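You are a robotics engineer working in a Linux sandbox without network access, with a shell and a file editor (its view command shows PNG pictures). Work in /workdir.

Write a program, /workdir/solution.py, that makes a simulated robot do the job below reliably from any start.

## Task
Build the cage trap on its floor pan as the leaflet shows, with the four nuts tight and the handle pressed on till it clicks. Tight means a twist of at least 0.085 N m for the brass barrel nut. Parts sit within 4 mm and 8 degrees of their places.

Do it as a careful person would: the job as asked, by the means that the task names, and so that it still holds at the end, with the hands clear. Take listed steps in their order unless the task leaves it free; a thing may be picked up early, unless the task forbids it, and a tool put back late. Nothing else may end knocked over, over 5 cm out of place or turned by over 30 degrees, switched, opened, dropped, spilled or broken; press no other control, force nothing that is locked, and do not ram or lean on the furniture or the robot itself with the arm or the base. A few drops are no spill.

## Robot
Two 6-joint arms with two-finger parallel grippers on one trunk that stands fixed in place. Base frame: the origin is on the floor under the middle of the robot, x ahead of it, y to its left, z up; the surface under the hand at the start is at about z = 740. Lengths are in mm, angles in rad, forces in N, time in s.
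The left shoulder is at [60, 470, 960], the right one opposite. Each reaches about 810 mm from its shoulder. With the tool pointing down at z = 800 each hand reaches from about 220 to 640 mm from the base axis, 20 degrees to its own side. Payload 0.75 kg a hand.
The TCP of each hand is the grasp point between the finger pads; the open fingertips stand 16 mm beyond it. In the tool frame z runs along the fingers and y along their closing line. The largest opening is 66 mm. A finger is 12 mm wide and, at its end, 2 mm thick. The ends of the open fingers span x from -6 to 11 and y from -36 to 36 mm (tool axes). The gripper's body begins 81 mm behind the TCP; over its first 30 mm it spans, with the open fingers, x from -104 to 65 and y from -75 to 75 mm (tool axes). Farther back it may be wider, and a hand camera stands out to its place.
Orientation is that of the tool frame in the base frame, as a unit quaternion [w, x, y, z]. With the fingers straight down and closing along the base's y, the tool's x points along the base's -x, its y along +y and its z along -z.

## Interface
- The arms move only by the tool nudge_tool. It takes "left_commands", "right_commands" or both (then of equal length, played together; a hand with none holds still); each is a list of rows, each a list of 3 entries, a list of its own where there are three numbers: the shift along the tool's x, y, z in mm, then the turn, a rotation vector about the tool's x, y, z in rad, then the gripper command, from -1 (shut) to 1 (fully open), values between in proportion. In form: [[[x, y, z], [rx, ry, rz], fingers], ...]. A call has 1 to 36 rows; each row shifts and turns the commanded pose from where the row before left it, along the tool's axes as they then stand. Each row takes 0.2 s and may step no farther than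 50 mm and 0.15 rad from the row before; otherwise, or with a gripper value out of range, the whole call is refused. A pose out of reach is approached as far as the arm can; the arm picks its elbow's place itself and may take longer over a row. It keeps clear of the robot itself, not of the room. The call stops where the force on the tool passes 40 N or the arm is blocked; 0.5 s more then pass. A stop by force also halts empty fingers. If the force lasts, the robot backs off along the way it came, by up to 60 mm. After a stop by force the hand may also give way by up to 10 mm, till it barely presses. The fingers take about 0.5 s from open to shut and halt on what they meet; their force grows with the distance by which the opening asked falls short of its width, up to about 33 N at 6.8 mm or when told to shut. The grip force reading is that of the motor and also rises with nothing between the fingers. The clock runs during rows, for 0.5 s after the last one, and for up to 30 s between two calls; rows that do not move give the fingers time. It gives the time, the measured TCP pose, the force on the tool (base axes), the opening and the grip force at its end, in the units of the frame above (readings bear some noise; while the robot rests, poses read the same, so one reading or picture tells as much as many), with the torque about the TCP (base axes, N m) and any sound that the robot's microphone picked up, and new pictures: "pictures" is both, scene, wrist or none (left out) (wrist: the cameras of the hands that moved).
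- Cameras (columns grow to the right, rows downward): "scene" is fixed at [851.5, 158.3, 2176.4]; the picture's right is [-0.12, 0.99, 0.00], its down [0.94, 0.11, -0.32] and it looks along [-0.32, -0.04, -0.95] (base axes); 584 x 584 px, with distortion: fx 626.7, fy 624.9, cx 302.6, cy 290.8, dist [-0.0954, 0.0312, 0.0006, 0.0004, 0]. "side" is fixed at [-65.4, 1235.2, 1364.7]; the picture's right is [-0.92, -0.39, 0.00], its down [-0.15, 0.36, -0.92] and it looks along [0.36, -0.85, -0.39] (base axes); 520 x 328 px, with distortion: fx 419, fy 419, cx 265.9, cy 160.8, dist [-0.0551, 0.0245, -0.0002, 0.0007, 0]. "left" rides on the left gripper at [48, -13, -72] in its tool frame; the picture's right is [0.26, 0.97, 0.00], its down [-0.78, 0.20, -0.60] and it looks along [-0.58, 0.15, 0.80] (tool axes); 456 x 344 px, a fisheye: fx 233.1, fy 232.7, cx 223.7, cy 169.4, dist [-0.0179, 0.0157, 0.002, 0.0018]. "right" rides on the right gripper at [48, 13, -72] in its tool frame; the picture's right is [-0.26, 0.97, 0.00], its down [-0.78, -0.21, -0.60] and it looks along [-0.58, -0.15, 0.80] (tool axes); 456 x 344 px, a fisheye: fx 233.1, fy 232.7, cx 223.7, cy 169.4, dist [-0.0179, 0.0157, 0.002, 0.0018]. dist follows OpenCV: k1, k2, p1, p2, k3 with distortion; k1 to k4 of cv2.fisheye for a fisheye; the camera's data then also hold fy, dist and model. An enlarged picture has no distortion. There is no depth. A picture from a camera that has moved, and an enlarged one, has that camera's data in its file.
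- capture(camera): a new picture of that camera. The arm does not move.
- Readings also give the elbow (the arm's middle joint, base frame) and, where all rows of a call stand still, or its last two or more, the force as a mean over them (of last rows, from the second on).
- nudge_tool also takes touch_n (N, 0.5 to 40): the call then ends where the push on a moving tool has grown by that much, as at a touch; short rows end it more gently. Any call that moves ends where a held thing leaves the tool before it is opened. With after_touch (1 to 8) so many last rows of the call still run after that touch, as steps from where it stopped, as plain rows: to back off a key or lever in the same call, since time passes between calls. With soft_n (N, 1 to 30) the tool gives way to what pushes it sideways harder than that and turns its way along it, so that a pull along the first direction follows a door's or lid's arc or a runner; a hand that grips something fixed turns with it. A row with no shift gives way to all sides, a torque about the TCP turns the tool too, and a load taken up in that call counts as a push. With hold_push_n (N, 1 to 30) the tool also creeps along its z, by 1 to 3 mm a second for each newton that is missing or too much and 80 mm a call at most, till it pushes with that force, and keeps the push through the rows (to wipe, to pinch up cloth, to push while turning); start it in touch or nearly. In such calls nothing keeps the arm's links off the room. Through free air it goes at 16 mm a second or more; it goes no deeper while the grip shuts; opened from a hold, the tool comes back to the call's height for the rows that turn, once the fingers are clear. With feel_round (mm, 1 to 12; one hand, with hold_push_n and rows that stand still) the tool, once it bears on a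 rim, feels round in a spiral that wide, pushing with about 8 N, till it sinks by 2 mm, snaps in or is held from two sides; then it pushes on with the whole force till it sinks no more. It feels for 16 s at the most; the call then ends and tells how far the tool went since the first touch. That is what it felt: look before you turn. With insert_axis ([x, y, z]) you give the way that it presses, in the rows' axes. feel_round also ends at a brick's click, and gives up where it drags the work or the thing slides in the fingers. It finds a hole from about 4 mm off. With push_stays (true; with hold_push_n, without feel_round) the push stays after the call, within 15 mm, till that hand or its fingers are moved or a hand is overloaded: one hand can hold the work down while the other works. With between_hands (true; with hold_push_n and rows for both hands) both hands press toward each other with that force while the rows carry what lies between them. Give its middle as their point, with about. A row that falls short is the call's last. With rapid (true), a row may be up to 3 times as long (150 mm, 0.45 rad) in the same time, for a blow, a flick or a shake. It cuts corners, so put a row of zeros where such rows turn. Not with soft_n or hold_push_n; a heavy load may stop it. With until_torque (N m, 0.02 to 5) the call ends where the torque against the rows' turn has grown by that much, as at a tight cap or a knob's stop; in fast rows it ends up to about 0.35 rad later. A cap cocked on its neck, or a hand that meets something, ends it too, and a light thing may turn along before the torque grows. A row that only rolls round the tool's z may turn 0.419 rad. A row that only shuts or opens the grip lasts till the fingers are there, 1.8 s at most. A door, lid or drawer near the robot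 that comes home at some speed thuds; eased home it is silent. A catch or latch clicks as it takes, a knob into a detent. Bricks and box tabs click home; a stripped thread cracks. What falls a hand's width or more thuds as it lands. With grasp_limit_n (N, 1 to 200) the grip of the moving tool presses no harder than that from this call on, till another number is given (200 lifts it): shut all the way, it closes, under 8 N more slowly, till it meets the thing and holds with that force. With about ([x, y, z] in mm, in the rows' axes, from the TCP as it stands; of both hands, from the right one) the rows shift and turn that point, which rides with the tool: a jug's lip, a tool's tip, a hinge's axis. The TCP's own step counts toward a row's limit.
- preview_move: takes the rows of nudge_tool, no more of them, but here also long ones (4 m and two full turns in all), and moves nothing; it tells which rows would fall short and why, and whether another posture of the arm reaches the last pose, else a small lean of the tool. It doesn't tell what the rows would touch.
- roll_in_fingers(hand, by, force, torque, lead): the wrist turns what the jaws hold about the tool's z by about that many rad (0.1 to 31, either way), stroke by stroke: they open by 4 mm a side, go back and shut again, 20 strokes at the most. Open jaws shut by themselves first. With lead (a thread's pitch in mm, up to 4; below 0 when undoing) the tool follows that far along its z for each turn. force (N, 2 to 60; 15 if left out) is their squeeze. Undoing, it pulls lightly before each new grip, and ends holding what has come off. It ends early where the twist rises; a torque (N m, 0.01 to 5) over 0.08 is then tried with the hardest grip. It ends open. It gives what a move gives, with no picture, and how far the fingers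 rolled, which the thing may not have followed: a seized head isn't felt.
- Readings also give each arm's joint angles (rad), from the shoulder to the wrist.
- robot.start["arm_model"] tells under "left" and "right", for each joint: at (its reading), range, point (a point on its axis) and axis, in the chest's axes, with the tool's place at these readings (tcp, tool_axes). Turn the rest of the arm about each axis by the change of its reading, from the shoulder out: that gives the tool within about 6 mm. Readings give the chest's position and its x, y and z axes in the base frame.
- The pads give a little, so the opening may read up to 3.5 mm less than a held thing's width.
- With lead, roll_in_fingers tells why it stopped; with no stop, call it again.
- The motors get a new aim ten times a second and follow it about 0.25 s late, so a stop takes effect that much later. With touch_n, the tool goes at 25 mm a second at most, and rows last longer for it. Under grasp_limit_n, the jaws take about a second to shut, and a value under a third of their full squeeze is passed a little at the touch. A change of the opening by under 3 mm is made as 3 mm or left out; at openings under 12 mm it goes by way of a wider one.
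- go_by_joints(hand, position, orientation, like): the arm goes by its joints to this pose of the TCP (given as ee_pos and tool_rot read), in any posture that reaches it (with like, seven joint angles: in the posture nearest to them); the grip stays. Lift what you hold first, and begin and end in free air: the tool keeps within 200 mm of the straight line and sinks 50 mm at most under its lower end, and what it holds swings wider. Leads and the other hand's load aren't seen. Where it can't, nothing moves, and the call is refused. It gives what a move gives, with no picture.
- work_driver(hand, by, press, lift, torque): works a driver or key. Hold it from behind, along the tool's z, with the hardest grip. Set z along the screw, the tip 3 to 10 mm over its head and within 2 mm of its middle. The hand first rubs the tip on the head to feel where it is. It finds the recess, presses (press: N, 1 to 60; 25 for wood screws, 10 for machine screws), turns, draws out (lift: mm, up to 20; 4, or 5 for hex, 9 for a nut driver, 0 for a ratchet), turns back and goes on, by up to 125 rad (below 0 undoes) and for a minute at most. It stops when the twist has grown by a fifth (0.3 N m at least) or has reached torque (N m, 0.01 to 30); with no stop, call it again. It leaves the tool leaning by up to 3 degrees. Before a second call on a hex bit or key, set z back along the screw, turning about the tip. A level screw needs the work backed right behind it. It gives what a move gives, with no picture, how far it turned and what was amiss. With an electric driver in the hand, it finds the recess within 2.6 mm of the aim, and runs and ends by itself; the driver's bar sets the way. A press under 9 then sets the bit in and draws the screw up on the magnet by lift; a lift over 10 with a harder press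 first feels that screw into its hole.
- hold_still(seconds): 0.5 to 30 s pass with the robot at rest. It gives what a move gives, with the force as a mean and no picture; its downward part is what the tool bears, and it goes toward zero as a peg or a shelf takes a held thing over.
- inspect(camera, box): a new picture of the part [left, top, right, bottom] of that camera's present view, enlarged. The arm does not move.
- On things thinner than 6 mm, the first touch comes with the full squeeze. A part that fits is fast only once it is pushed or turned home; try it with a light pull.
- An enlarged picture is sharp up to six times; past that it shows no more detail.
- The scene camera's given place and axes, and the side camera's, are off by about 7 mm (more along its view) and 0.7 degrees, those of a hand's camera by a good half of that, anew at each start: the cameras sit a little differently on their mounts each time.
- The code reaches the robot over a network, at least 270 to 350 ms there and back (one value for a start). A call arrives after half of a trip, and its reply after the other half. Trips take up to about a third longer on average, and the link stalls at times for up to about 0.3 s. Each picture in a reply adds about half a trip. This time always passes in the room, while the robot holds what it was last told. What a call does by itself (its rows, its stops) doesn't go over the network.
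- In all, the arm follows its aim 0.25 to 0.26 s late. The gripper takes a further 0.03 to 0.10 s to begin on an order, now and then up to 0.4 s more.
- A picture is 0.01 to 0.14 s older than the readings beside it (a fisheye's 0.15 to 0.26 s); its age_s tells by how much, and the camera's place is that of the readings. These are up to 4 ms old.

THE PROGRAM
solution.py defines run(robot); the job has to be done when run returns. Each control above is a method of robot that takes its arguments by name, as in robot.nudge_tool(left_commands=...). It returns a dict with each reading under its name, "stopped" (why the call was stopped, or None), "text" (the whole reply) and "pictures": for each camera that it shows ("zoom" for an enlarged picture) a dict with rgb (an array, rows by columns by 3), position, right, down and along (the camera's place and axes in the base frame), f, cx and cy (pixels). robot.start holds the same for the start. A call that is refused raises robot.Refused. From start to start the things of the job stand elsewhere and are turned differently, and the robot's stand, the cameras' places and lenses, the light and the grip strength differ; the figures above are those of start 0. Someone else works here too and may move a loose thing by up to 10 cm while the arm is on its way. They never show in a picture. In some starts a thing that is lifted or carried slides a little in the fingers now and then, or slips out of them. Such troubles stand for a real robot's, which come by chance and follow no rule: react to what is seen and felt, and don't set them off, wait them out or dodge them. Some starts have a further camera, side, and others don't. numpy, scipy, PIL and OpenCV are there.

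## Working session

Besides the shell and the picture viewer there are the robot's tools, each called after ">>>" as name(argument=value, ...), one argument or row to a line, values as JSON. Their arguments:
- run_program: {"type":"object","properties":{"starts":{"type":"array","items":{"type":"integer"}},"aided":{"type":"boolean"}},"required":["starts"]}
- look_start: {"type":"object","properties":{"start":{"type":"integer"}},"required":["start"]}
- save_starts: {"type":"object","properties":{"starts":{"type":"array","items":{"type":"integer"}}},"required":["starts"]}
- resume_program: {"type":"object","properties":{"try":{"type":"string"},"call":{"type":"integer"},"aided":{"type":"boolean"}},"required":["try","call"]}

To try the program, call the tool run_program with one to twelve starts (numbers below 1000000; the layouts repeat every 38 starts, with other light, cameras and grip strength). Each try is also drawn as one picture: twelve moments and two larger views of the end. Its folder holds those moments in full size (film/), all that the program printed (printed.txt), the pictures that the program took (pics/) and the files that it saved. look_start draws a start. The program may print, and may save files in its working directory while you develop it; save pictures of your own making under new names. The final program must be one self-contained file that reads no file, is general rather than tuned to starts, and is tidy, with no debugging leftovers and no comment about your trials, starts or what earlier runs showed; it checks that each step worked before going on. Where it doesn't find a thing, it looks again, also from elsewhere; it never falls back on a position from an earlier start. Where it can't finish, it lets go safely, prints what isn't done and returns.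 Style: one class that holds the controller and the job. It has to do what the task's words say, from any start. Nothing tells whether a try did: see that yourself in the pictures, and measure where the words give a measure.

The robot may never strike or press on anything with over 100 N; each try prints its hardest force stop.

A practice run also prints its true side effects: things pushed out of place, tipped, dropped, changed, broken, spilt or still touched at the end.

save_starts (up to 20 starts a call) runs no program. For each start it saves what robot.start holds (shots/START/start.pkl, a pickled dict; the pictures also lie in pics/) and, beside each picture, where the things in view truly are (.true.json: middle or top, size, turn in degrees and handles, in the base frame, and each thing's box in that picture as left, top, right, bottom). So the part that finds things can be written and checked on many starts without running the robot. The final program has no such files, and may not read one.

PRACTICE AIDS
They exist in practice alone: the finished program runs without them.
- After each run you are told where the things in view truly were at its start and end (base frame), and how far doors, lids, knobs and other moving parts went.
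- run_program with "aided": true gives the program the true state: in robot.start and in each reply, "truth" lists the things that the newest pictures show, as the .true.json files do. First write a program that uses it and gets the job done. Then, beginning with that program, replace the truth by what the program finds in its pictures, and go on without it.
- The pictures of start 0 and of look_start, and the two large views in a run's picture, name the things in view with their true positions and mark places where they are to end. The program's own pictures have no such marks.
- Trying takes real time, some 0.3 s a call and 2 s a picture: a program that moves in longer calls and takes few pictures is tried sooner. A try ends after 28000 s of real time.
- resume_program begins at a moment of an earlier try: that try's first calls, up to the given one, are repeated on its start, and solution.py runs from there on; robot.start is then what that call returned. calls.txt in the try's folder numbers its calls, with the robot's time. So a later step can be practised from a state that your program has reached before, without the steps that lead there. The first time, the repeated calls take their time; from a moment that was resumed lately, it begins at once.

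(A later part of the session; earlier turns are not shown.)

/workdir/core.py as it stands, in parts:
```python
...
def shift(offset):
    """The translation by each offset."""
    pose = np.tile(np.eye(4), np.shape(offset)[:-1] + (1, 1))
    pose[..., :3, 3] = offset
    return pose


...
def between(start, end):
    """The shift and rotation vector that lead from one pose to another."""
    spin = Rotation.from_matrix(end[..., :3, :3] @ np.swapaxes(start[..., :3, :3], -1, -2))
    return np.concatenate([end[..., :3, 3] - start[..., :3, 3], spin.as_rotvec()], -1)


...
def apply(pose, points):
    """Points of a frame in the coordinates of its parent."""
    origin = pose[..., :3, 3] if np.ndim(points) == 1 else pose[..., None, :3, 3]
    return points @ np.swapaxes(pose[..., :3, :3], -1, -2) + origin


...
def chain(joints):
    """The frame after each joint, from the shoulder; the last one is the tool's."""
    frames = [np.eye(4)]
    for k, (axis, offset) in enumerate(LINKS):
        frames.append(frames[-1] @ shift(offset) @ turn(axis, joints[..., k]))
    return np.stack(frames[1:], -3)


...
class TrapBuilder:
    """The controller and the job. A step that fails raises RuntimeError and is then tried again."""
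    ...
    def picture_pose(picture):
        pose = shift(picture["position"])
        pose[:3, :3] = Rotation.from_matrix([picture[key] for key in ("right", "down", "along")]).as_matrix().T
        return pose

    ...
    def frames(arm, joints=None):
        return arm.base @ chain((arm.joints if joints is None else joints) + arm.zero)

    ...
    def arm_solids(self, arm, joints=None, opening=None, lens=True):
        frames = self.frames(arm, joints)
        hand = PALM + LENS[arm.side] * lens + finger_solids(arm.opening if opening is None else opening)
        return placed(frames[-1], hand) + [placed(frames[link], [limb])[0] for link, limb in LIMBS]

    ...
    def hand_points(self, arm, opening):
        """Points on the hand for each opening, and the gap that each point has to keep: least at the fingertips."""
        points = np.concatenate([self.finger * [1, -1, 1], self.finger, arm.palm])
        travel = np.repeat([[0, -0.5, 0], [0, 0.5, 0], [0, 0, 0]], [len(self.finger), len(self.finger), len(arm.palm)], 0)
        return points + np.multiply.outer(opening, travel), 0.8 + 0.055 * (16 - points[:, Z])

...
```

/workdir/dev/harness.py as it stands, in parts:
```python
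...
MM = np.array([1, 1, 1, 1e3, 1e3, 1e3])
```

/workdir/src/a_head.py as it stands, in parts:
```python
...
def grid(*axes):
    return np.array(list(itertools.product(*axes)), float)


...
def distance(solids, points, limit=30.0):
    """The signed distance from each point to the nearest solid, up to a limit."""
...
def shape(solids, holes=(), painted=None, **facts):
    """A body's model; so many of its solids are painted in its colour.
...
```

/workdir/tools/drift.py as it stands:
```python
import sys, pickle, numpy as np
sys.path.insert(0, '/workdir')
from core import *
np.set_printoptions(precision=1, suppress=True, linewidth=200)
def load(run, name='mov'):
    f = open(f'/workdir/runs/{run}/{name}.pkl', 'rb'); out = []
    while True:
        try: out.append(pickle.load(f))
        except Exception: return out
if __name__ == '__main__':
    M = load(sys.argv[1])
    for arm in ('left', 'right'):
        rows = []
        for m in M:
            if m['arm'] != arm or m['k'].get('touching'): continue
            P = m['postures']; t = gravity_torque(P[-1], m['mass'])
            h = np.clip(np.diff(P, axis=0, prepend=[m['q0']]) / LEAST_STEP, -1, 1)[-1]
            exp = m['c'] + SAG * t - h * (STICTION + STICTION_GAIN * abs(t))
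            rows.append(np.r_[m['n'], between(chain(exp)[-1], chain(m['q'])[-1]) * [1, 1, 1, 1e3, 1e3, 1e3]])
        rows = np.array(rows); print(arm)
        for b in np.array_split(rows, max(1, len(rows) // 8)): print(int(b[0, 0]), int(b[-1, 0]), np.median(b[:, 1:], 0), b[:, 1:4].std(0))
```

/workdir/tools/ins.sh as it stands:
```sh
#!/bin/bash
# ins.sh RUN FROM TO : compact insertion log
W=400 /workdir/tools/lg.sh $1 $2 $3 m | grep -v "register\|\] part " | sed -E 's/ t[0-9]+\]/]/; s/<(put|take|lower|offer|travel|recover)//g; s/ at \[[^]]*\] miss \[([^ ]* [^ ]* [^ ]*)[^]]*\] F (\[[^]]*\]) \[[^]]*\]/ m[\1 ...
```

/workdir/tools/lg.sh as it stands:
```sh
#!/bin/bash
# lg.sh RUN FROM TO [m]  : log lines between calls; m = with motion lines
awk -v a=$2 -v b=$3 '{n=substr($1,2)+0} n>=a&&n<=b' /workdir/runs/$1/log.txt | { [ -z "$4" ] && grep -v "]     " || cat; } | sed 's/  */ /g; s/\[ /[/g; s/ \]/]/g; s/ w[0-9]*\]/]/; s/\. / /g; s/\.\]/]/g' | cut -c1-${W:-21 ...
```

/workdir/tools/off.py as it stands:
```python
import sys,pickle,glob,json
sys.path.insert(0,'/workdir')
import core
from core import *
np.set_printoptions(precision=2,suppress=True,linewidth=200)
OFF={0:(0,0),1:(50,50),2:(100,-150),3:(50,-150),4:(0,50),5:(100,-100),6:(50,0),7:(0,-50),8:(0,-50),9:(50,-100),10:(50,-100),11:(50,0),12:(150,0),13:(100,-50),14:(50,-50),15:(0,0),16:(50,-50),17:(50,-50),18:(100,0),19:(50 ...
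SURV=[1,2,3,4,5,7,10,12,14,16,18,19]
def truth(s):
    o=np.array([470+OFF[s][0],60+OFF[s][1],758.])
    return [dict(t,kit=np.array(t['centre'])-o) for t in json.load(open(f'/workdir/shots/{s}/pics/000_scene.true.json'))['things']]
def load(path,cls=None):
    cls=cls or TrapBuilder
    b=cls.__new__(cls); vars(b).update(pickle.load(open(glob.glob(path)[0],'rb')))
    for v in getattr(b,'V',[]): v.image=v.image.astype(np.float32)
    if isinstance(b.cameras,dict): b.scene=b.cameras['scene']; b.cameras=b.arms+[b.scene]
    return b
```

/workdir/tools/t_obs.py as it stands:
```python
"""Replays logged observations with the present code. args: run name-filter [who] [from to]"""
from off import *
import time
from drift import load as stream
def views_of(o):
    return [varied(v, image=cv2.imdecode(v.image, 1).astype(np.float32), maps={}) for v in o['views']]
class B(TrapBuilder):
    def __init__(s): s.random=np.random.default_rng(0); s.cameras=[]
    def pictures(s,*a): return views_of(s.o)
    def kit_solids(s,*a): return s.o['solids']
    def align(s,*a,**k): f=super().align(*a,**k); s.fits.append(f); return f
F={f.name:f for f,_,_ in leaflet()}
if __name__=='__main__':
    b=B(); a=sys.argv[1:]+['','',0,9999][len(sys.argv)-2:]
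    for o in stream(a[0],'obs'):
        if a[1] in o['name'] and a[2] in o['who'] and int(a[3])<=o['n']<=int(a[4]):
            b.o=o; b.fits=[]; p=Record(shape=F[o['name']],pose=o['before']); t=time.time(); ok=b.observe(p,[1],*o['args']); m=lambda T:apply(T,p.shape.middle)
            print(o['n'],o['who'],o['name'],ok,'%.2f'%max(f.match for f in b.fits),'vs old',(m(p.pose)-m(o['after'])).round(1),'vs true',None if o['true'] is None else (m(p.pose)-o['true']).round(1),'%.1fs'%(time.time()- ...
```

```bash
cd /workdir && cat > /tmp/cr.py <<'EOF'
import sys; sys.path.insert(0,'/workdir/tools')
from t_obs import *
run=sys.argv[1]
M=list(stream(run,'mov'))
for o in stream(run,'obs'):
    if int(sys.argv[2])<=o['n']<=int(sys.argv[3]) and o['who']=='gauge':
        for v in o['views']:
            if v.camera==sys.argv[4]:
                m=[m for m in M if m['n']<=o['n'] and m['arm']==v.camera][-1]
                mid=F[o['name']].middle
                print(o['n'],m['n'],'pic-read',((v.joints-m['q'])*1e3).round(1),'cmd-read',((m['c']-m['q'])*1e3).round(1),'tool',(chain(v.joints)[-1]-chain(m['q'])[-1])[:3,3].round(1),'err',(apply(o['after'],mid)-o['true']).round(1))
EOF
OMP_NUM_THREADS=1 python3 /tmp/cr.py 020_start0 130 376 right
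```

```text
141 139 pic-read [ 2.1 -1.3 -0.4  1.1  0.5  3. ] cmd-read [  0.4  -6.1 -17.7   3.7   4.8  -1. ] tool [-0.7  1.   0.9] err [-0.4 -0.5  0.9]
158 155 pic-read [ 2.8  4.2 -7.1  0.7 -0.4  2.5] cmd-read [  3.1  -6.  -17.4  -2.2   2.4   6.1] tool [ 0.2  2.5 -0. ] err [-0.2 -0.6  0. ]
177 175 pic-read [ 0.   0.3  1.3 -2.4 -2.1  5.6] cmd-read [  1.   -5.1 -21.5   3.9   0.   -9.4] tool [-0.3  0.2 -0.6] err [-0.4 -0.3  0.5]
186 175 pic-read [ 0.3  4.  -3.7 -4.  -3.2  6.6] cmd-read [  1.   -5.1 -21.5   3.9   0.   -9.4] tool [-0.3  1.5 -0.9] err [0.9 0.7 0.4]
209 206 pic-read [ 2.5 -1.3 -0.4  2.  -0.6  4.9] cmd-read [ -0.7 -38.7 -13.6  -2.1   5.6   2.3] tool [-1.2  1.5  0.8] err [-0.1 -0.1 -0.1]
216 214 pic-read [ 2.3  0.8 -0.7  0.9 -1.8  3.9] cmd-read [ -0.8 -40.4  13.8  -6.4 -17.   14. ] tool [-0.8  1.5 -0.2] err [-0.1 -0.6 -0.3]
220 218 pic-read [ 2.6  1.3 -1.3  0.8 -0.6  2.8] cmd-read [ -0.1 -10.4   4.9   4.8  -0.6   8.4] tool [-1.   1.6 -0.4] err [-0.1 -0.3 -0.4]
224 222 pic-read [ 3.1  1.1 -0.7  0.8 -1.1  4.8] cmd-read [-1.4 -4.4  3.8  5.4 -2.1 10.6] tool [-1.2  1.8 -0.4] err [-0.2 -0.7 -0.7]
228 226 pic-read [ 3.   2.2 -2.3 -0.5 -1.5  3.1] cmd-read [ 3.1 -5.3  7.2 -1.2 -6.   5.4] tool [-0.8  1.9 -0.4] err [ 0.1 -0.3 -0.7]
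232 230 pic-read [ 3.1  1.3 -1.4  0.6 -1.2  3.3] cmd-read [-4.1 -2.8  0.7  8.3  0.1  5.1] tool [-1.1  1.9 -0.2] err [ 0.8 -1.5 -1.4]
236 234 pic-read [ 2.8  1.4 -0.5 -1.2 -3.7  3.3] cmd-read [ 2.8 -6.6  9.3  0.5 -6.5 16.1] tool [-0.6  1.8 -0.3] err [ 0.5 -1.5 -1.5]
240 238 pic-read [ 2.8  1.8 -2.4  0.5 -1.2  2.7] cmd-read [ 3.5 -3.7  5.   3.7 -5.3  7.5] tool [-0.9  1.9 -0.2] err [ 0.7 -1.1 -1.7]
250 248 pic-read [ 2.7 -0.1  0.3  0.4 -2.2  3.2] cmd-read [ -3.5 -40.5 -17.    1.5   1.   -1.6] tool [-1.   1.6  0.1] err [ 0.7 -1.8 -2.3]
257 255 pic-read [ 2.7  1.8 -2.   0.3 -1.1  5.9] cmd-read [ 1.9 -1.8  1.2  2.8  0.3 15.4] tool [-0.8  1.7 -0.3] err [ 0.9 -2.1 -1.3]
261 259 pic-read [ 3.2  1.3 -1.6 -0.6 -0.8  2.7] cmd-read [ 0.8 -1.2  0.4  4.3  1.9  2.2] tool [-1.   1.8 -0.1] err [ 1.1 -1.3 -1.6]
265 263 pic-read [ 2.6  1.8 -2.4  1.5 -0.4  4. ] cmd-read [-4.9 -3.4  1.1 11.   5.2  5.2] tool [-1.   1.8 -0.3] err [ 1.  -1.8 -1.5]
269 267 pic-read [ 2.4  0.6 -0.3  0.6 -1.3  2.2] cmd-read [-4.1 -3.   1.9  6.9  4.3  7.3] tool [-0.9  1.4 -0.2] err [ 1.  -2.4 -1. ]
273 271 pic-read [ 2.8  2.2 -2.6  0.7 -1.2  1.6] cmd-read [-2.  -1.9  2.4  3.9 -2.7  1.8] tool [-0.9  1.9 -0.3] err [ 0.9 -2.3 -1. ]
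277 275 pic-read [ 3.1  0.4  2.6 -3.3 -6.5  5.1] cmd-read [-0.4 -5.   7.1  5.4 -5.1  8.3] tool [-0.6  1.8 -0.5] err [ 0.7 -2.4 -0.5]
281 279 pic-read [ 3.2  2.1 -2.2 -0.6 -0.8  4. ] cmd-read [ 2.2  1.1 -3.   4.6 -0.5  0.9] tool [-0.9  1.9 -0.4] err [ 0.6 -1.9 -1.9]
291 289 pic-read [ 3.   1.9 -2.6  1.  -0.4  3.1] cmd-read [  0.1  -6.3 -16.5   3.2   5.4  -7.7] tool [-1.   1.9 -0.2] err [ 0.6 -3.2 -0.1]
295 293 pic-read [ 2.5  1.1 -1.4  0.9 -0.8  1.9] cmd-read [ -0.  -14.5  -5.7   6.    3.    2.4] tool [-0.9  1.6 -0.1] err [ 1.1 -3.7 -0.2]
299 297 pic-read [ 2.5  2.  -1.8  1.1 -1.9  2.6] cmd-read [-4.3 -5.5 -8.4 -5.4  2.6  1.2] tool [-0.8  1.8 -0.5] err [ 0.5 -3.9  0.1]
307 305 pic-read [ 3.2  2.3 -1.8 -1.  -2.3  3.5] cmd-read [-14.3  -1.6   3.9  -5.4  -3.    9.1] tool [-0.9  2.  -0.5] err [ 1.  -4.7  0.1]
316 313 pic-read [ 3.9 -1.6  1.6 -0.8 -1.5  5. ] cmd-read [  2.9 -29.7  -0.6  -5.6  -1.9   6.5] tool [-1.5  1.   0.3] err [ 0.1 -5.  -0.1]
334 331 pic-read [ 3.3  0.9 -4.4  3.9  0.8  2.8] cmd-read [  1.2 -35.6 -16.4  -0.1   4.5  -0.1] tool [-1.6  2.4  0.7] err [-0.3  0.2  0.2]
339 337 pic-read [ 3.   1.1 -1.2 -0.  -0.5  5.6] cmd-read [ -4.7   0.9 -13.5   5.2   9.6   6.4] tool [-1.1  1.6 -0.2] err [ 0.2 -0.1 -0.3]
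343 341 pic-read [ 3.   1.1 -1.6  0.  -0.9  3.7] cmd-read [-3.9  1.2 -3.7  4.   2.4  8. ] tool [-1.   1.7 -0.1] err [ 0.5 -0.  -0.4]
347 345 pic-read [ 2.6  3.6 -6.1  2.3  4.1  3.5] cmd-read [-2.9  2.3 -7.  10.   9.  -1. ] tool [-1.1  1.6 -0.4] err [ 0.1 -0.1 -0.3]
351 349 pic-read [ 2.6  2.  -2.6  0.6 -0.9  4.2] cmd-read [-4.  -1.6  0.3  8.6  2.4  9.6] tool [-0.8  1.7 -0.2] err [ 0.6  0.1 -0.5]
355 353 pic-read [ 2.2  0.6  0.2  0.8 -2.2  2.7] cmd-read [ -4.    2.8 -16.    3.8   6.5   5. ] tool [-0.8  1.4 -0.3] err [-0.1 -0.  -0.6]
359 357 pic-read [ 2.4  1.1 -1.8  2.2 -0.5  2.9] cmd-read [ 1.6  0.5 -7.5  9.3  2.9  3.7] tool [-1.   1.7 -0.1] err [ 0.6 -0.5 -0.7]
363 361 pic-read [ 2.8  1.   1.1  0.  -3.7  3.3] cmd-read [ 3.7 -4.4 -8.9  0.7 -6.   3.1] tool [-1.   1.7 -0.7] err [-0.  -1.   0.1]
```

```bash
cd /workdir && cat > /tmp/cr.py <<'EOF'
import sys; sys.path.insert(0,'/workdir/tools')
from t_obs import *
for run in sys.argv[1:]:
    M=list(stream(run,'mov')); D={'left':[],'right':[]}
    for o in stream(run,'obs'):
        for v in o['views']:
            if v.camera in D:
                m=[m for m in M if m['n']<=o['n'] and m['arm']==v.camera][-1]
                if o['n']-m['n']<=2:
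                    A,B=chain(m['q'])[-1],chain(v.joints)[-1]
                    D[v.camera].append(np.r_[o['n'],between(np.eye(4),inv(A)@B)*[1,1,1,1e3,1e3,1e3],between(A,B)*[1,1,1,1e3,1e3,1e3]])
    for k,d in D.items():
        d=np.array(d)
        print(run,k,len(d),'tool frame',np.median(d[:,1:7],0).round(1),d[:,1:7].std(0).round(1),'base',np.median(d[:,7:],0).round(1),d[:,7:].std(0).round(1))
EOF
OMP_NUM_THREADS=1 python3 /tmp/cr.py 020_start0 020_start7 020_start13 020_start10 019_start1 019_start0
```

```text
020_start0 left 43 tool frame [ 0.2  0.2  0.   0.8 -0.1  0.5] [0.3 0.3 0.3 1.2 0.9 1.2] base [ 0.  -0.3  0.1  1.1 -0.3  0.4] [0.3 0.3 0.4 1.1 1.  1.1]
020_start0 right 94 tool frame [-1.  -1.5  0.2  2.3  0.1  1. ] [0.5 0.6 0.4 1.3 1.4 1.1] base [-0.9  1.5 -0.2  2.3  0.3  0.2] [0.7 0.6 0.4 1.4 1.5 1. ]
020_start7 left 41 tool frame [ 0.1  0.3  0.4 -0.3  0.4 -0.1] [0.4 0.3 0.2 0.8 1.2 1. ] base [ 0.4 -0.4 -0.   0.1 -0.8  0.4] [0.3 0.2 0.3 0.8 1.  0.7]
020_start7 right 84 tool frame [-1.  -0.3 -0.4 -0.3  0.9  0.6] [0.5 0.6 0.5 1.1 0.8 1. ] base [-1.1  0.6  0.3  0.6 -0.1  0.1] [0.6 0.6 0.7 1.3 1.2 1. ]
020_start13 left 22 tool frame [ 0.2 -0.1  0.2 -1.1  1.1  0.8] [0.3 0.3 0.2 0.5 0.7 0.6] base [ 0.3  0.1 -0.1  0.2 -0.9 -0.8] [0.3 0.3 0.2 1.1 1.  1. ]
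020_start13 right 15 tool frame [-0.3  0.8 -0.1  0.1  0.4 -0.8] [0.4 0.6 0.4 0.7 0.8 0.6] base [-0.6 -0.6 -0.1 -0.2 -0.4  0.2] [0.6 0.5 0.5 0.8 0.9 0.4]
020_start10 left 13 tool frame [ 0.2  0.1  0.2 -0.9 -0.7 -0.1] [0.4 0.3 0.2 0.9 0.8 1.1] base [ 0.4 -0.1 -0.  -0.1 -0.3 -0.2] [0.3 0.3 0.3 1.5 1.2 1. ]
020_start10 right 7 tool frame [-0.8 -0.6 -0.5 -0.3 -2.   0.4] [0.4 0.5 0.4 1.  0.9 0.3] base [-1.2 -0.4  0.2 -1.5  1.1 -0.4] [0.7 0.5 0.5 0.8 1.3 0.4]
019_start1 left 113 tool frame [ 0.1 -0.  -0.2 -1.2  1.5 -0.7] [0.3 0.3 0.2 1.5 1.4 1.5] base [ 0.2 -0.   0.2 -2.1 -0.2 -0.2] [0.2 0.2 0.2 1.2 1.2 1.7]
019_start1 right 39 tool frame [-0.4  0.7 -0.4 -1.1 -0.3 -1.1] [0.9 0.5 0.6 1.8 2.1 1.8] base [-0.6 -0.2  0.2 -1.  -1.1 -0.1] [0.5 0.5 0.9 2.  2.2 1.6]
019_start0 left 20 tool frame [-0.1  0.3 -0.   0.7 -0.1  0.3] [0.2 0.3 0.3 1.1 1.1 0.6] base [-0.  -0.3  0.   1.2  0.5 -0.2] [0.3 0.3 0.3 0.8 0.6 0.7]
019_start0 right 1 tool frame [-0.6 -0.8  1.  -0.8 -0.3 -0.1] [0. 0. 0. 0. 0. 0.] base [ 0.7  1.2 -0.3  0.5  0.4  0.5] [0. 0. 0. 0. 0. 0.]
```

```bash
cd /workdir && cat > /tmp/cr2.py <<'EOF'
import sys; sys.path.insert(0,'/workdir/tools')
from off import *
for k,sd in(('left',1),('right',-1)):
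    D=[];Ms=[];Me=[]
    for s in range(20):
        r=pickle.load(open(f'/workdir/shots/{s}/start.pkl','rb'))
        T=shift(r[k+'_ee_pos']); T[:3,:3]=Rotation.from_quat(np.roll(r[k+'_tool_rot'],-1)).as_matrix()
        J=shift([60,470*sd,960])@chain(np.delete(r[k+'_joint angles'],2)*[-sd,1,1,-sd,1,-sd])[-1]
        P=TrapBuilder.picture_pose(r['pictures'][k]); MM=np.array([1,1,1,1e3,1e3,1e3])
        D.append(between(J,T)*MM); Ms.append(inv(J)@P); Me.append(inv(T)@P)
        if s<3: print(r[k+'_joint angles'],r[k+'_ee_pos'],r[k+'_tool_rot'],r['pictures'][k]['position'],r['pictures'][k]['right'],r['chest position'],r[k+'_elbow'])
    print(k,'ee-FK',np.mean(D,0),np.std(D,0))
    for n,M in(('FK',Ms),('ee',Me)):
        d=np.array([between(M[0],m)*MM for m in M]); print('  mount via',n,np.mean([m[:3,3] for m in M],0),d.std(0))
print(r['arm_model']['right'].keys() if isinstance(r['arm_model']['right'],dict) else r['arm_model']['right'])
print(r['arm_model']['right'])
EOF
python3 /tmp/cr2.py; ls runs/011_*/ runs/006_start0 | head -30
```

```text
[0.703, 0.11, 0.0, 1.567, 0.0, 1.48, 0.7] [355.5, 219.4, 1020.4] [-0.005, 0.001, 1.0, 0.005] [ 308.   205.8 1093.1] [-0.26  0.97  0.01] [-0.0, 0.0, 959.9] [130.0, 411.1, 1252.2]
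[0.733, 0.22, 0.0, 1.424, 0.002, 1.513, 0.73] [371.7, 189.2, 1018.2] [-0.006, 0.002, 1.0, 0.005] [ 324.2  175.9 1090.8] [-0.25  0.97  0.01] [-0.0, -0.1, 959.9] [152.1, 387.1, 1240.0]
[0.969, 0.574, 0.0, 1.037, 0.0, 1.548, 0.963] [348.1, 50.5, 967.5] [-0.005, 0.003, 1.0, 0.008] [ 300.8   37.  1040.1] [-0.25  0.97  0.02] [-0.2, -0.1, 960.1] [181.0, 294.1, 1179.0]
left ee-FK [-0.    0.   -0.08 -0.14 -1.13  0.32] [0.22 0.22 0.28 1.06 1.14 0.97]
  mount via FK [ 48.29 -12.91 -72.35] [0.26 0.26 0.27 0.94 0.79 1.05]
  mount via ee [ 48.21 -12.91 -72.48] [0.21 0.18 0.14 1.1  1.17 0.82]
[0.897, 0.227, 0.0, 1.326, 0.002, 1.604, 0.892] [323.7, -140.0, 1043.8] [-0.005, -0.002, 1.0, -0.006] [ 275.5 -125.7 1116.7] [ 0.25  0.97 -0.01] [-0.0, 0.0, 959.9] [139.1, -372.0, 1238.8]
[1.082, 0.457, 0.0, 0.923, 0.0, 1.775, 1.075] [284.6, -48.3, 1059.9] [-0.002, -0.003, 1.0, -0.006] [ 236.1  -35.3 1132.4] [ 0.25  0.97 -0.02] [-0.0, -0.1, 959.9] [147.1, -306.0, 1203.2]
[0.278, 0.072, 0.0, 1.677, 0.002, 1.405, 0.276] [419.2, -367.2, 1002.1] [-0.006, 0.0, 1.0, -0.001] [ 371.6 -355.3 1074.8] [ 0.26  0.97 -0.01] [-0.2, -0.1, 960.1] [137.9, -448.1, 1255.0]
right ee-FK [ 0.08  0.14 -0.12  0.26 -1.01 -0.16] [0.27 0.27 0.29 1.22 0.99 1.  ]
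  mount via FK [ 48.75  13.24 -72.  ] [0.64 0.64 0.56 1.36 1.03 1.04]
  mount via ee [ 48.76  13.11 -72.16] [0.67 0.6  0.62 1.3  0.89 1.13]
dict_keys(['at', 'range', 'point', 'axis', 'slides', 'tcp', 'tool_axes'])
{'at': [0.67405, -0.02199, 0.0, 1.57132, 0.00017, 1.6057, 0.6716], 'range': [[-3.05433, 3.05433], [-1.81514, 1.22173], [0.0, 0.0], [0.03491, 3.10669], [-3.05433, 3.05433], [-1.8326, 2.19911], [-3.05433, 3.05433]], 'point': [[60.0, -470.0, -48.0], [60.0, -470.0, 0.0], [60.0, -470.0, 0.0], [101.4, -436.9, 301.2], [257.6, -312.1, 305.5], [335.7, -249.7, 307.7], [334.6, -250.6, 202.9]], 'axis': [[0.0, 0.0, 1.0], [-0.6242, 0.7813, 0.0], [0.0, 0.0, 0.0], [-0.6242, 0.7813, 0.0], [0.7811, 0.624, 0.0215], [-0.6242, 0.7813, 0.0001], [-0.0106, -0.0083, -0.9999]], 'slides': [False, False, False, False, False, False, False], 'tcp': [333.7, -251.4, 108.0], 'tool_axes': [[-1.0, -0.0016, 0.0098], [-0.0017, 1.0, -0.0083], [-0.0098, -0.0083, -0.9999]]}
runs/006_start0:
cal.pkl
cal2.pkl
calls.txt
film
film.png
pics
printed.txt
solution.py

runs/011_start38/:
calls.txt
film
film.png
log.txt
pics
printed.txt
replies.txt
solution.py
w.pkl
```

```bash
cd /workdir && cat src/e_calib.py; sed -n 1,22p src/a_head.py; tools/ins.sh 020_start0 530 548; tools/ins.sh 020_start0 660 666;
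```

```text
    def find_jig(self):
        """Swings the arms aside, searches the table for the jig and moves the origin of all poses to it."""
        for arm in self.arms:
            self.synchronise(arm, np.array([0.8 * arm.side, -0.25, 1.85, 0, 1.5, 0]))
        middle = shift([550, 0, 740 - TABLE])
        steps = grid(np.arange(-200, 201, 10), np.arange(-300, 301, 10), [0], [0], [0], np.arange(-0.4, 0.41, 0.04))
        for _ in range(3):
            view = self.look(self.scene, apply(middle, self.jig.shape.corners), 200)
            lines = [self.outline(view, self.jig.shape, middle, [])]
            motions = motion(steps, middle[:3, 3])
            scores = np.concatenate([self.rate(lines, batch, 2, 300) for batch in np.array_split(motions, 60)])
            guess = motions[scores.argmax()] @ middle
            fit = self.align([view], self.jig.shape, guess, spread([10, 10, 20], 0.02), [])
            if fit.match > 0.45:
                break
        else:
            raise RuntimeError("the jig is not to be seen")
        eye = self.scene.base[:3, 3]
        yaw = np.arctan2(fit.pose[Y, X], fit.pose[X, X])
        self.scenery = STAND
        self.rebase(shift(apply(inv(fit.pose), eye)) @ turn(Z, -yaw) @ shift(-eye))
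        self.scenery += ROOM

    def rebase(self, change):
        """Moves the robot, its cameras and the room in the kit frame."""
        self.scenery = placed(change, self.scenery)
        for camera in self.cameras:
            camera.base, camera.nominal_base = change @ camera.base, change @ camera.nominal_base
            camera.sightings = [(joints, change @ pose, weight) for joints, pose, weight in camera.sightings]
        self.note(self.reply)

    def track_jig(self):
        """Keeps the origin on the jig, in case that has been pushed."""
        views = self.pictures([self.scene], self.jig.shape.corners, 40)
        stayed, moved = (self.align(views, self.jig.shape, np.eye(4), spread([mm, mm, 0.01], [1e-5, 1e-5, mm / 400]),
                                    self.kit_solids(self.jig)) for mm in (0.02, 12))
        if moved.match > max(stayed.match + 0.04, MATCH) and not is_near(moved.pose, np.eye(4), 1, 0.004):
            self.rebase(inv(moved.pose))

    def vantages(self, arm, target, ranges, elevations, count=1500):
        """Random postures from which the hand's camera has a point ahead of the fingers."""
        draw = self.random.uniform
        sights = (shift(target) @ turn(Z, draw(-np.pi, np.pi, count)) @ turn(Y, np.pi / 2 + draw(*elevations, count))
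                  @ rise(-draw(*ranges, count)) @ turn(Z, draw(-np.pi, np.pi, count)))
        postures = self.solve(arm, sights @ turn(X, -0.38) @ inv(arm.mount))
        return postures[self.leeway(postures) > 0.1]

    def calibrate(self, arm):
        """Looks at the pan from postures that tell most about the arm's errors, till these are known."""
        pan = grid((-85, 85), (-145, 145), (0, 100))
        for _ in range(20):
            if len(arm.sightings) == 9:
                return
            postures = self.vantages(arm, [0, 0, 30], (250, 380), (0.6, 1.5))[:80]
            doubts = np.array([self.camera_doubt(arm, joints) for joints in postures])
            worth = np.linalg.slogdet(doubts + 4 * JITTER)[1] - 0.6 * abs(postures - arm.joints).max(1)
            margin = 50.0 if len(arm.sightings) < 3 else 25.0
            for joints in postures[np.argsort(-worth)]:
                room = self.clearance(arm, joints, self.obstacles(arm), WIDE, limit=margin + 1)[0]
                if room > margin and (stops := self.route(arm, joints, margin=margin)):
                    self.traverse(arm, stops)
                    self.register([self.look(arm, pan)])
                    break
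        raise RuntimeError(f"the {arm.name} arm could not be calibrated")

"""Builds the cage trap on its floor pan with two arms.

Lengths are in mm, angles in rad. Poses are 4 x 4 matrices in the kit frame: its origin is on the
board under the middle of the pan, z points up and -y toward the trap's door.

The cameras and arms are first calibrated against the jig (board, racks and pan). Each part is then
found by fitting its edge model to pictures, gripped, measured again in the fingers, lowered into
its place and checked there.
"""
import contextlib
import functools
import itertools
from types import SimpleNamespace as Record

import cv2
import numpy as np
from numpy.linalg import inv, norm
from scipy.spatial.transform import Rotation

X, Y, Z = range(3)
SIDES = (-1, 1)
CORNERS = tuple(itertools.product(SIDES, SIDES))
[530] r traverse 17 m[-3 1.7 -5.2] F[-5.7 -5.6 -3.5] o 15.6 part [-2.9 1.6 131.9]
[531] l traverse<watch 18 m[0.6 -1.1 -1.9] F[0.1 -0.8 1.6] o 66.0
[533] gauge roof  0.72 1379 st [-0.5 0.1 0.2 -1.5 -0.9 -0.2] at [-3 2.2 148.1] true [-3 3 149]
[534] r glide 3 m[-0 -0.5 -2.5] F[6.2 5.9 -1.3] o 15.6 part [0 -0.6 122.5]
[535] r settle 1 m[-0 -0.5 -2.4] F[6.6 5 -2.7] o 15.6 part [-0 -0.5 122.6]
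[536] r settle 1 m[0.2 -1 -2.1] F[7.4 6.3 -2.2] o 15.6 part [0.1 -1 122.9]
[537] r settle 1 m[0.1 -0.7 -1] F[-4.9 -4.6 -2.7] o 15.6 part [0 -0.7 124]
[538] r settle 1 m[0.4 0.6 -0.6] F[1.4 1.5 -1.3] o 15.6 part [0.4 0.6 124.4]
[539] r settle 1 m[-0 0.1 -2.4] F[5 5.3 -3.2] o 15.6 part [-0.1 0 122.6]
[540] r glide 2 m[0.5 1.3 5.8] F[2.4 1.4 7.9] o 15.6 part [0.5 1.4 122.3]
[542] gauge roof  0.74 1430 st [-1.4 0.6 -0.5 -13.1 4.2 1.9] at [-0.9 1.9 137.6] true [-1 2 138]
[543] r feel_round 13 m[0.9 -1.1 0.2] F[-3.9 -5.1 -1.2] o 15.6 part [0.9 -1 119]
[544] r glide 2 m[0.9 -0.7 3.7] F[-0.2 -1 0.3] o 15.6 part [1 -0.6 116.6]
[546] gauge roof  0.74 1422 st [-1.2 0.3 -0.9 47.3 5.9 7.2] at [-0.3 -0.4 131.5] true [0 0 132]
[547] r put 1 m[1.4 -0.4 0.1] F[5.8 4.5 0.2] o 15.6 part [1.1 0 115.9]
[548] r glide 3 m[-1 -1.4 -5.6] F[-0.3 1.1 -4.9] o 15.6 part [-0 -1.4 131.5]
[548] RECOVER RuntimeError: the roof has missed its way in
[661] r spin<tighten 160 m[-0.9 -0.2 -2.9] F[-5 -3.2 0.2] o 25.7
[664] measure nut  0.58 344 st [-0.8 -0.8 -2.2 3.4 -12.5 0.1] at [51.9 -111.3 122.1] true [52 -111 122]
[665] r settle<spin<tighten 1 m[0.9 0.9 12.5] F[-3 -2.5 -1.1] o 25.7
[665] RECOVER RuntimeError: the right hand is held up
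```

```bash
cd /workdir && for s in 0 7; do tools/ins.sh 020_start$s 0 2000 | grep "spin\|settle<wring" | sed -E 's/ F\[.*//; s/<tighten//' | tr '\n' ' ' | cut -c1-2500; echo; done; grep -n "^66[1-5] " runs/020_start0/replies.txt | cut -c1-250
```

```text
[609] l spin 78 m[0.1 0 -0.3] [615] l spin 78 m[-0.6 0 -0.1] [620] l spin 52 m[0.2 0.3 -0] [661] r spin 160 m[-0.9 -0.2 -2.9] [665] r settle<spin 1 m[0.9 0.9 12.5] [674] r settle<spin 1 m[-0.1 -0.4 0.2] [679] r spin 160 m[-1 0.3 0.1] [683] r settle<spin 1 m[0.5 0.6 3.7] [684] r settle<spin 1 m[-0.1 0 -3.3] [685] r settle<spin 1 m[-0.5 -0.2 -3.4] [686] r settle<spin 1 m[-0.1 0.1 1.6] [690] r spin 120 m[0.8 -0.2 -0.7] [694] r settle<wring 1 m[0.8 -1.4 -0.3] [695] r settle<wring 1 m[-0.2 -0.3 -1.4] [696] r settle<wring 1 m[-0.5 0.7 1.4] [697] r settle<wring 1 m[0.9 0.8 1.2] [698] r settle<wring 1 m[-1.4 -0.7 -1.8] [709] r spin 60 m[0.5 -0.5 -0.6] [713] r settle<wring 1 m[1.3 -0.7 -0.6] [714] r settle<wring 1 m[0 -0.2 0.4] [782] l spin 78 m[0.1 -0.4 -0.2] [788] l spin 78 m[-0.7 -0.2 0.1] [794] l spin 78 m[0.6 0.1 0] [885] r spin 78 m[-0.8 -1.1 0.1] [891] r spin 78 m[0.8 0.2 0.1] [897] r spin 78 m[0.3 0 1.1] [901] r settle<wring 1 m[-0.3 -0.8 -0] 

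[499] l settle<spin 1 m[0.2 0.4 -0.9] [502] l spin 78 m[0.1 0.2 -0.2] [506] l settle<spin 1 m[0.5 1 -3.3] [507] l settle<spin 1 m[-0.1 0.9 -1.8] [508] l settle<spin 1 m[-0.5 -0.8 1] [511] l spin 78 m[0.8 0.1 0.3] [516] l spin 52 m[0.2 0.3 0.1] [562] r settle<spin 1 m[0.3 -0.2 1.9] [566] r spin 108 m[0.2 -0.1 -0.8] [570] r settle<spin 1 m[-0.7 1.5 1.5] [571] r settle<spin 1 m[-0.3 -0.2 -1.5] [575] r spin 108 m[-0.2 0.2 -0.2] [579] r settle<spin 1 m[-0.6 0 -0.1] [583] r spin 108 m[-0.6 0.5 0.1] [587] r settle<wring 1 m[-1.1 -0.1 -0.6] [633] l spin 78 m[0.5 -0.5 0.2] [639] l spin 78 m[1.3 -0.2 0.5] [645] l spin 78 m[0.1 0 -0] [705] r spin 78 m[0.2 0.7 0.8] [709] r settle<spin 1 m[1.1 -0.4 0.5] [712] r spin 78 m[-0.2 1.6 1.1] [716] r settle<spin 1 m[0.7 0.3 1] [719] r spin 78 m[-0 1 -0.1] [723] r settle<spin 1 m[-0.1 0.1 -0.6] [725] r spin 52 m[0.2 0.7 0.3] [729] r settle<wring 1 m[0.2 0.2 0.5] 

661:661 nudge_tool t=1152.7 right joints allow a turn about the tool's z of: [4.189, -1.92]
662:662 go_by_joints t=1153.7 
663:663 inspect t=1153.7 5.08 times; it has an f, cx and cy of its own
664:664 inspect t=1153.7 2.95 times; it has an f, cx and cy of its own
665:665 nudge_tool t=1156.1 right joints allow a turn about the tool's z of: [4.189, -1.92]
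```

```bash
cd /workdir && tools/ins.sh 020_start7 815 832 | sed 's/ o [0-9.]* part/ p/'; echo ...;  tools/ins.sh 020_start7 872 890| sed 's/ o [0-9.]* part/ p/'; echo ...; tools/ins.sh 020_start7 905 1025 | grep "PLAN\|put sh\|offer"; tools/ins.sh 020_start0 979 1039 | grep "PLAN\|gauge"
```

```text
[815] l glide<back_off 5 m[0.1 -0.5 -1.4] F[3.1 -4.1 2.1] o 17.1
[816] PLAN shutter right pinch [0.16 0 126.15] z [-0.03 0.5 -0.87] -> [0 -110 7] [0.5 -0 -0.87] q [0.88 0.51 1.47 -0.49 0.86 -1.95] drop 0 cost 0.39 room -1 cpu 0.01
[817] l traverse<park<make_way 16 m[0.5 -3.2 -0.8] F[3.5 -0.1 -0.1] o 66.1
[818] r traverse 32 m[0.6 0.9 -1.2] F[-0.9 -0.6 -0.1] p [0.4 -109.2 140.8]
[819] l traverse<watch 12 m[-0.5 -0.9 -1.9] F[-3.3 0.9 -0.1] o 66.1
[821] gauge shutter  0.79 404 st [-0.9 0.6 -0.2 3.2 3.9 3.9] at [-0.3 -108.4 207.9] true [0 -108 208]
[822] r glide 3 m[0.1 -0.3 -1.2] F[3.5 4.9 0.4] p [1.9 -110.5 134.7]
[823] r offer 8 m[-0.4 -0.8 -1.3] F[-3.4 -3.1 0.7] p [-0.5 -111.5 116.7]
[825] gauge shutter  0.80 390 st [-1.4 0.3 -0.3 -1.6 -4.2 0.9] at [-1.9 -110.8 183.9] true [-2 -110 184]
[826] r glide 4 m[1.5 0.3 5.4] F[-0.8 -1.6 6.2] p [2.8 -109.4 106.9]
[828] gauge shutter  0.76 343 st [-2.8 0.2 -0.2 -0 23 -1.2] at [-0.6 -109.3 174.2] true [0 -109 175]
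[829] r feel_round 13 m[2 -0.9 3.1] F[3.2 4.3 1.7] p [2.4 -110.8 106.8]
[830] r glide 4 m[8 -2 12] F[4.2 1.7 11.6] p [11.7 -110.6 103.9]
[832] gauge shutter  0.77 328 st [-7.2 0.5 0.4 -0.3 97.9 -2.9] at [2.5 -110.8 171.8] true [3 -111 172]
...
[873] gauge shutter  0.80 322 st [-3 0.7 -0.6 -3.4 33.4 -2.9] at [-0.8 -108.7 174.2] true [0 -109 175]
[874] r feel_round 13 m[2.5 -3.8 3.5] F[3.3 1.8 0.7] p [3.4 -113.9 107.2]
[875] r glide 4 m[5 -2.2 13.2] F[2.6 -0.7 10.7] p [8.5 -112 105.5]
[877] gauge shutter  0.80 306 st [-5.5 1.2 -0.2 7.1 78.9 6.6] at [1.1 -111 172.8] true [1 -111 173]
[878] r feel_round 13 m[3.5 -1.4 4.6] F[-1.2 -2.6 3.5] p [4.9 -111.3 106.9]
[879] r glide 4 m[5.3 -1.4 13.9] F[3.6 -0.9 11.1] p [9.3 -111 105.9]
[881] gauge shutter  0.79 299 st [-6 0.8 -0.5 0.8 84.7 3.4] at [1.2 -110.4 172.8] true [1 -111 173]
[882] r feel_round 13 m[2.4 -1.1 4.7] F[0.8 -2.4 4.1] p [3.9 -110.5 107.1]
[883] r glide 4 m[4.9 -0.5 13.6] F[1.7 -1.3 10] p [8.7 -109.6 105.8]
[885] gauge shutter  0.80 292 st [-5.6 0.8 -0.4 1.8 84 -5.5] at [1 -109.3 172.8] true [1 -109 173]
[886] r feel_round 13 m[1.8 -0.4 5.3] F[-0.4 -1.9 3.7] p [2.7 -110.5 107.6]
[887] r glide 4 m[3.2 -0.8 13.9] F[2.1 -1 10.4] p [7.1 -110.4 106.6]
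[889] gauge shutter  0.79 278 st [-4.9 0.9 -0.3 4.1 70.1 3] at [0 -109.7 173.8] true [0 -110 174]
[890] r feel_round 13 m[3.3 -2.1 3.5] F[0.1 -2.5 3.2] p [4 -111 106.8]
...
[910] PLAN shutter right pinch [0.39 -0.34 120.72] z [1 -0.02 0.08] -> air [-89.66 112.39 171.04] [-0.03 1 -0.05] q [0.87 0.64 1.3 1.94 0.76 1.11] drop 0 cost 10.64 room 
[922] PLAN shutter left pinch [-27.29 0 79.33] z [-0.01 -0.24 -0.97] -> [-105 245 0] [0.13 0 -0.99] q [-0.7 0.15 2.15 0.08 0.72 -0.78] drop 0 cost 1.22 room -1 cpu 0.65
[928] l offer 8 m[-0.2 -0.1 -0.7] F[3.2 -1.5 0.3] o 2.2 part [-105.3 245 6.3]
[935] put shutter  0.80 435 st [0.3 -0.1 -0.2 -2.5 1.4 1.1] at [-104.7 244.9 67.3] true [-104 245 67]
[936] PLAN shutter left pinch [28 0 80] z [-0.38 -0 -0.92] -> air [-113.14 54.04 216.04] [-0.1 -0.37 -0.92] q [-0.73 0.27 1.24 -0.39 1.42 -2.01] drop 0 cost 11.71 room 0 
[954] PLAN shutter right pinch [1.33 0 126.94] z [0.22 0.76 -0.61] -> [0 -110 7] [0.79 0 -0.61] q [0.98 0.49 1.69 -1.18 0.76 1.85] drop 0 cost 1.35 room -1 cpu 0.01
[960] r offer 8 m[1.3 -2.2 -1.5] F[3.6 4 0.4] o 2.2 part [1 -112.6 116.5]
[1002] put shutter  0.73 146 st [1.4 -0.3 -0.7 -12.3 3.6 7.7] at [1.4 -110.3 73.8] true [1 -109 74]
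[980] PLAN shutter left pinch [-11 0 122] z [0.79 -0 -0.61] -> [0 -110 7] [0.79 -0 -0.61] q [-1.14 0.93 0.89 0.92 1.09 1.59] drop 0 cost 2.49 room 0 cpu 0.03
[991] gauge shutter  0.80 391 st [0.2 -0 -0.5 0.5 -2.6 0.1] at [0.3 -110.7 208.7] true [1 -111 208]
[1000] gauge shutter  0.79 440 st [-0.1 0.1 0.1 1.3 0.9 -0.4] at [0.5 -110.8 184.7] true [1 -111 184]
[1003] gauge shutter  0.79 435 st [0.2 -0 0.1 5.6 -0.5 2.8] at [0.5 -111.4 176.2] true [1 -112 176]
```

```bash
cd /workdir && tools/ins.sh 020_start7 893 905 | sed 's/ o [0-9.]* part/ p/'; echo ...;  tools/ins.sh 020_start7 985 1001| sed 's/ o [0-9.]* part/ p/'; for s in 020_start0 020_start7 019_start1; do awk '/=====/{printf "%s %s | %s %s ", n, "", $5,$6; n=0} /feel_round/{n++} END{print n}' runs/$s/log.txt; done
```

```text
[893] gauge shutter  0.79 279 st [-4.9 1.1 -0.6 4.4 69.7 -4.1] at [-0.1 -110 173.5] true [0 -110 174]
[894] r feel_round 13 m[3.3 -3.1 0.6] F[0.4 -2.5 1.1] p [3.4 -112.6 103.6]
[895] r glide 4 m[3.1 -3.1 2] F[0.5 -1.1 2.2] p [3.2 -112.6 90.6]
[896] r glide 4 m[2.3 -1.6 4.2] F[0.3 -2.1 3] p [3.1 -112 79.8]
[897] r glide 4 m[1.4 -0.1 4.4] F[-0.5 -2.1 3.4] p [2.4 -110.8 69.3]
[898] r glide 4 m[1 -0.4 4.1] F[-0.4 -1.5 1.6] p [2.1 -111 58.4]
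[899] r glide 4 m[0.3 -0.5 1.3] F[0.5 -1.1 2.2] p [1.2 -111.1 44.7]
[900] r glide 4 m[0.3 -0.5 1.9] F[-2.6 -1.9 2.7] p [0.8 -111.6 31.6]
[901] r glide 4 m[0.3 -1.2 6] F[-4.6 -5.5 7.2] p [1.2 -110.2 22.6]
[903] gauge shutter  0.80 197 st [-2.1 0.3 -1.2 -12.6 17.7 9] at [-1.4 -110.4 88.9] true [-1 -110 89]
[904] r feel_round 13 m[2.4 -2 5.3] F[-0.9 -3.8 6.4] p [3.7 -111.9 23.7]
[905] r glide 4 m[2.2 -1.9 15.9] F[-10.1 -13 20.7] p [5.8 -112.2 24.7]
...
[986] gauge shutter  0.76 444 st [-3.1 0.2 1.4 8.5 71.1 -5] at [3.1 -109.2 173.4] true [3 -109 173]
[987] r feel_round 13 m[1.4 -0.6 3.9] F[-0.2 -1.6 2.3] p [2.4 -109.3 106.8]
[988] r glide 4 m[3.1 0.4 14] F[1.2 -1 11.6] p [7.1 -108.3 105.9]
[990] gauge shutter  0.75 427 st [-3.8 -0 1.2 5.5 56.6 -8.9] at [1.2 -109 174.5] true [1 -109 175]
[991] r feel_round 13 m[1.7 -1.7 -1.3] F[-0.2 -2.4 0.5] p [1.9 -111.8 102.7]
[992] r glide 4 m[1.3 -1.2 -1.1] F[1.3 -0.3 0.8] p [1.6 -111.1 86.6]
[993] r glide 4 m[1.3 -1.2 0] F[1.2 0.5 1.6] p [1.3 -111.3 71.6]
[994] r glide 4 m[1.3 -0.9 1.1] F[1.6 1.8 1.1] p [1.5 -111.1 57.8]
[995] r glide 4 m[1.5 -0.9 1.3] F[1.3 1.5 0.9] p [1.8 -110.9 44.1]
[996] r glide 4 m[1.2 -0.9 0.3] F[-0.3 -1.7 1.8] p [1.8 -111.2 29.4]
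[997] r glide 4 m[1.3 -0.6 0.5] F[-0.6 -1.2 2.4] p [1.9 -110.9 14.9]
[998] r glide 3 m[1.3 0.1 3.6] F[-1.4 -2.9 4.2] p [2.4 -110.1 7.8]
[1000] r glide<back_off 5 m[0.9 -0.6 0.4] F[1.5 3.3 -1.6] o 13.1
  | treadle [ 0  | bait cup 0  | bait guard 0  | corner post 0  | corner post 21  | corner post 2  | corner post 0  | long panel 0  | long panel 0  | end panel 0  | roof [ 2  | nut [ 0  | nut [ 0  | nut [-52. 7  | nut [ 10  | handle [ 0  | lever [ 5  | shutter [ 1
  | treadle [ 0  | bait cup 0  | bait guard 0  | corner post 1  | corner post 0  | corner post 0  | corner post 0  | long panel 0  | long panel 0  | end panel 0  | roof [ 0  | nut [ 0  | nut [ 2  | nut [-52. 1  | nut [ 5  | handle [ 1  | lever [ 1  | shutter [ 21
  | treadle [ 0  | bait cup 0  | bait guard 0  | corner post 0  | corner post 0  | corner post 0  | corner post 0  | long panel 0  | long panel 0  | end panel 0  | roof [ 0  | nut [ 1  | nut [ 1  | nut [-52. 0  | nut [ 1  | handle [ 0  | lever [ 25  | shutter [ 5
```

```bash
cd /workdir && cat > /tmp/c10.py <<'EOF'
import sys; sys.path.insert(0,'/workdir/tools')
from t_obs import *
b=load('/workdir/runs/020_start10/state/*guard.pkl')
arm=b.arms[0]; S=b.kit_solids(*[p for p in b.parts if p.shape.name=='handle'])+b.scenery
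for m in stream('020_start10','mov'):
    if 183<=m['n']<=200 and m['arm']=='left':
        qs=np.r_[m['postures'][-4:],[m['q']]]
        for q in qs:
            fr=b.frames(arm,q); pts,g=b.hand_points(arm,35.); P=apply(fr[5],pts); d=distance(S,P); k=(d-g).argmin()
            L=[(round(float(distance(S,apply(fr[l],p)).min()),1)) for l,p in b.limbs]
            rod=distance(b.arm_solids(arm,q,35.),grid([52],[110],np.arange(60,123.))).min()
            print(m['n'],d[k].round(1),pts[k],P[k],L,'rod',rod.round(1),q[1].round(2))
        print()
EOF
OMP_NUM_THREADS=1 python3 /tmp/c10.py | head -24; sed -n '/^def skin/,/^def hidden/p' src/a_head.py
```

```text
183 30.0 [-114.  -27. -147.] [-73.1 199.6 168. ] [30.0, 30.0, 30.0] rod 21.0 0.78
183 16.8 [-81.3  27.  -99. ] [-41.4 125.8 123.6] [30.0, 30.0, 30.0] rod 15.9 0.86
183 12.0 [  6.3   8.4 -79. ] [ 45.1 116.  131.1] [30.0, 30.0, 30.0] rod 12.8 0.92
183 5.7 [  6.3 -76.  -79. ] [ 87.2 192.5 100.9] [30.0, 30.0, 22.7] rod 0.5 0.95
183 4.3 [ -8.3 -76.  -79. ] [ 79.3 197.5  98. ] [30.0, 30.0, 28.4] rod 5.4 0.94

187 0.2 [-13.1  25.5 -70. ] [ 49.3 109.9 119.3] [30.0, 30.0, 30.0] rod 0.8 0.94
187 0.3 [-13.9  25.5 -56. ] [ 49.2 109.7 118.2] [30.0, 30.0, 30.0] rod 0.4 0.89
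187 -2.3 [-12.2  24.1 -44. ] [ 51.8 110.  118.1] [30.0, 30.0, 30.0] rod -1.0 0.85
187 -0.7 [-20.3  22.8 -33. ] [ 50.3 110.3 108.3] [30.0, 30.0, 30.0] rod -1.3 0.83
187 0.8 [-20.3  22.8 -33. ] [ 48.9 108.9 108.4] [30.0, 30.0, 30.0] rod 0.1 0.83

190 30.0 [-114.  -27. -147.] [ 52.7  47.  329.6] [30.0, 30.0, 30.0] rod 30.0 0.86
190 21.1 [ 19.5  22.8 -33. ] [ 69.4 123.9 128.4] [30.0, 30.0, 30.0] rod 22.5 0.94
190 6.1 [ 20.   4. -66.] [ 47.  117.  118.3] [30.0, 30.0, 30.0] rod 8.1 1.01
190 5.2 [  6.3   8.4 -79. ] [ 53.8 117.5 119.7] [30.0, 30.0, 30.0] rod -0.6 1.04
190 4.0 [  6.3   8.4 -79. ] [ 54.  116.2 118.9] [30.0, 30.0, 30.0] rod -1.8 1.05

194 4.4 [ 20.   4. -66.] [ 55.2 116.1 114.4] [30.0, 30.0, 30.0] rod 0.9 1.02
194 9.2 [ 20.   4. -66.] [ 48.  120.2 124.6] [30.0, 30.0, 30.0] rod 9.4 0.97
194 18.4 [ 20.   4. -66.] [ 42.2 123.5 132.7] [30.0, 30.0, 30.0] rod 18.8 0.92
194 17.2 [ 19.5 -22.8 -33. ] [ 42.5  92.7 109.6] [30.0, 30.0, 30.0] rod 19.1 0.9
194 16.4 [ 19.5 -22.8 -33. ] [ 42.7  93.6 110.4] [30.0, 30.0, 30.0] rod 18.2 0.9

def skin(solids, spacing):
    """Points that cover the surfaces of solids."""
    patches = []
    for each in solids:
        points = grid(*[np.linspace(-1, 1, 2 + each.round + int(2 * h / spacing)) for h in each.half])
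        points = points[abs(points).max(1) == 1]
        if each.round:
            points[:, :2] = unit(points[:, :2]) * abs(points[:, :2]).max(1, keepdims=True)
        patches.append(apply(each.pose, points * each.half))
    return np.concatenate(patches)


def shape(solids, holes=(), painted=None, **facts):
    """A body's model; so many of its solids are painted in its colour.

    The facts of a part are its name, colour and mass (kg), its grasps, the orientations in which it rests,
    its likes (the poses in which it is the same), the squeeze that it bears (N), in how many headings a fit tries it,
    whether it is round, whether it goes into grooves, and by how much it may lean and be short of its seat when it is let go.
    """
    points, paint = skin(solids, 6), skin(solids[:painted], 4)
    low, high = points.min(0), points.max(0)
    return varied(Record(solids=solids, edges=edge_samples(solids, holes), skin=points,
                         paint=0.8 * paint[::1 + len(paint) // 80] + 0.2 * paint.mean(0),
                         corners=grid(*zip(low, high)), middle=(low + high) / 2,
                         squeeze=200, headings=1, round=False, slotted=False, lean=0.0, drops=(0,)), **facts)
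```

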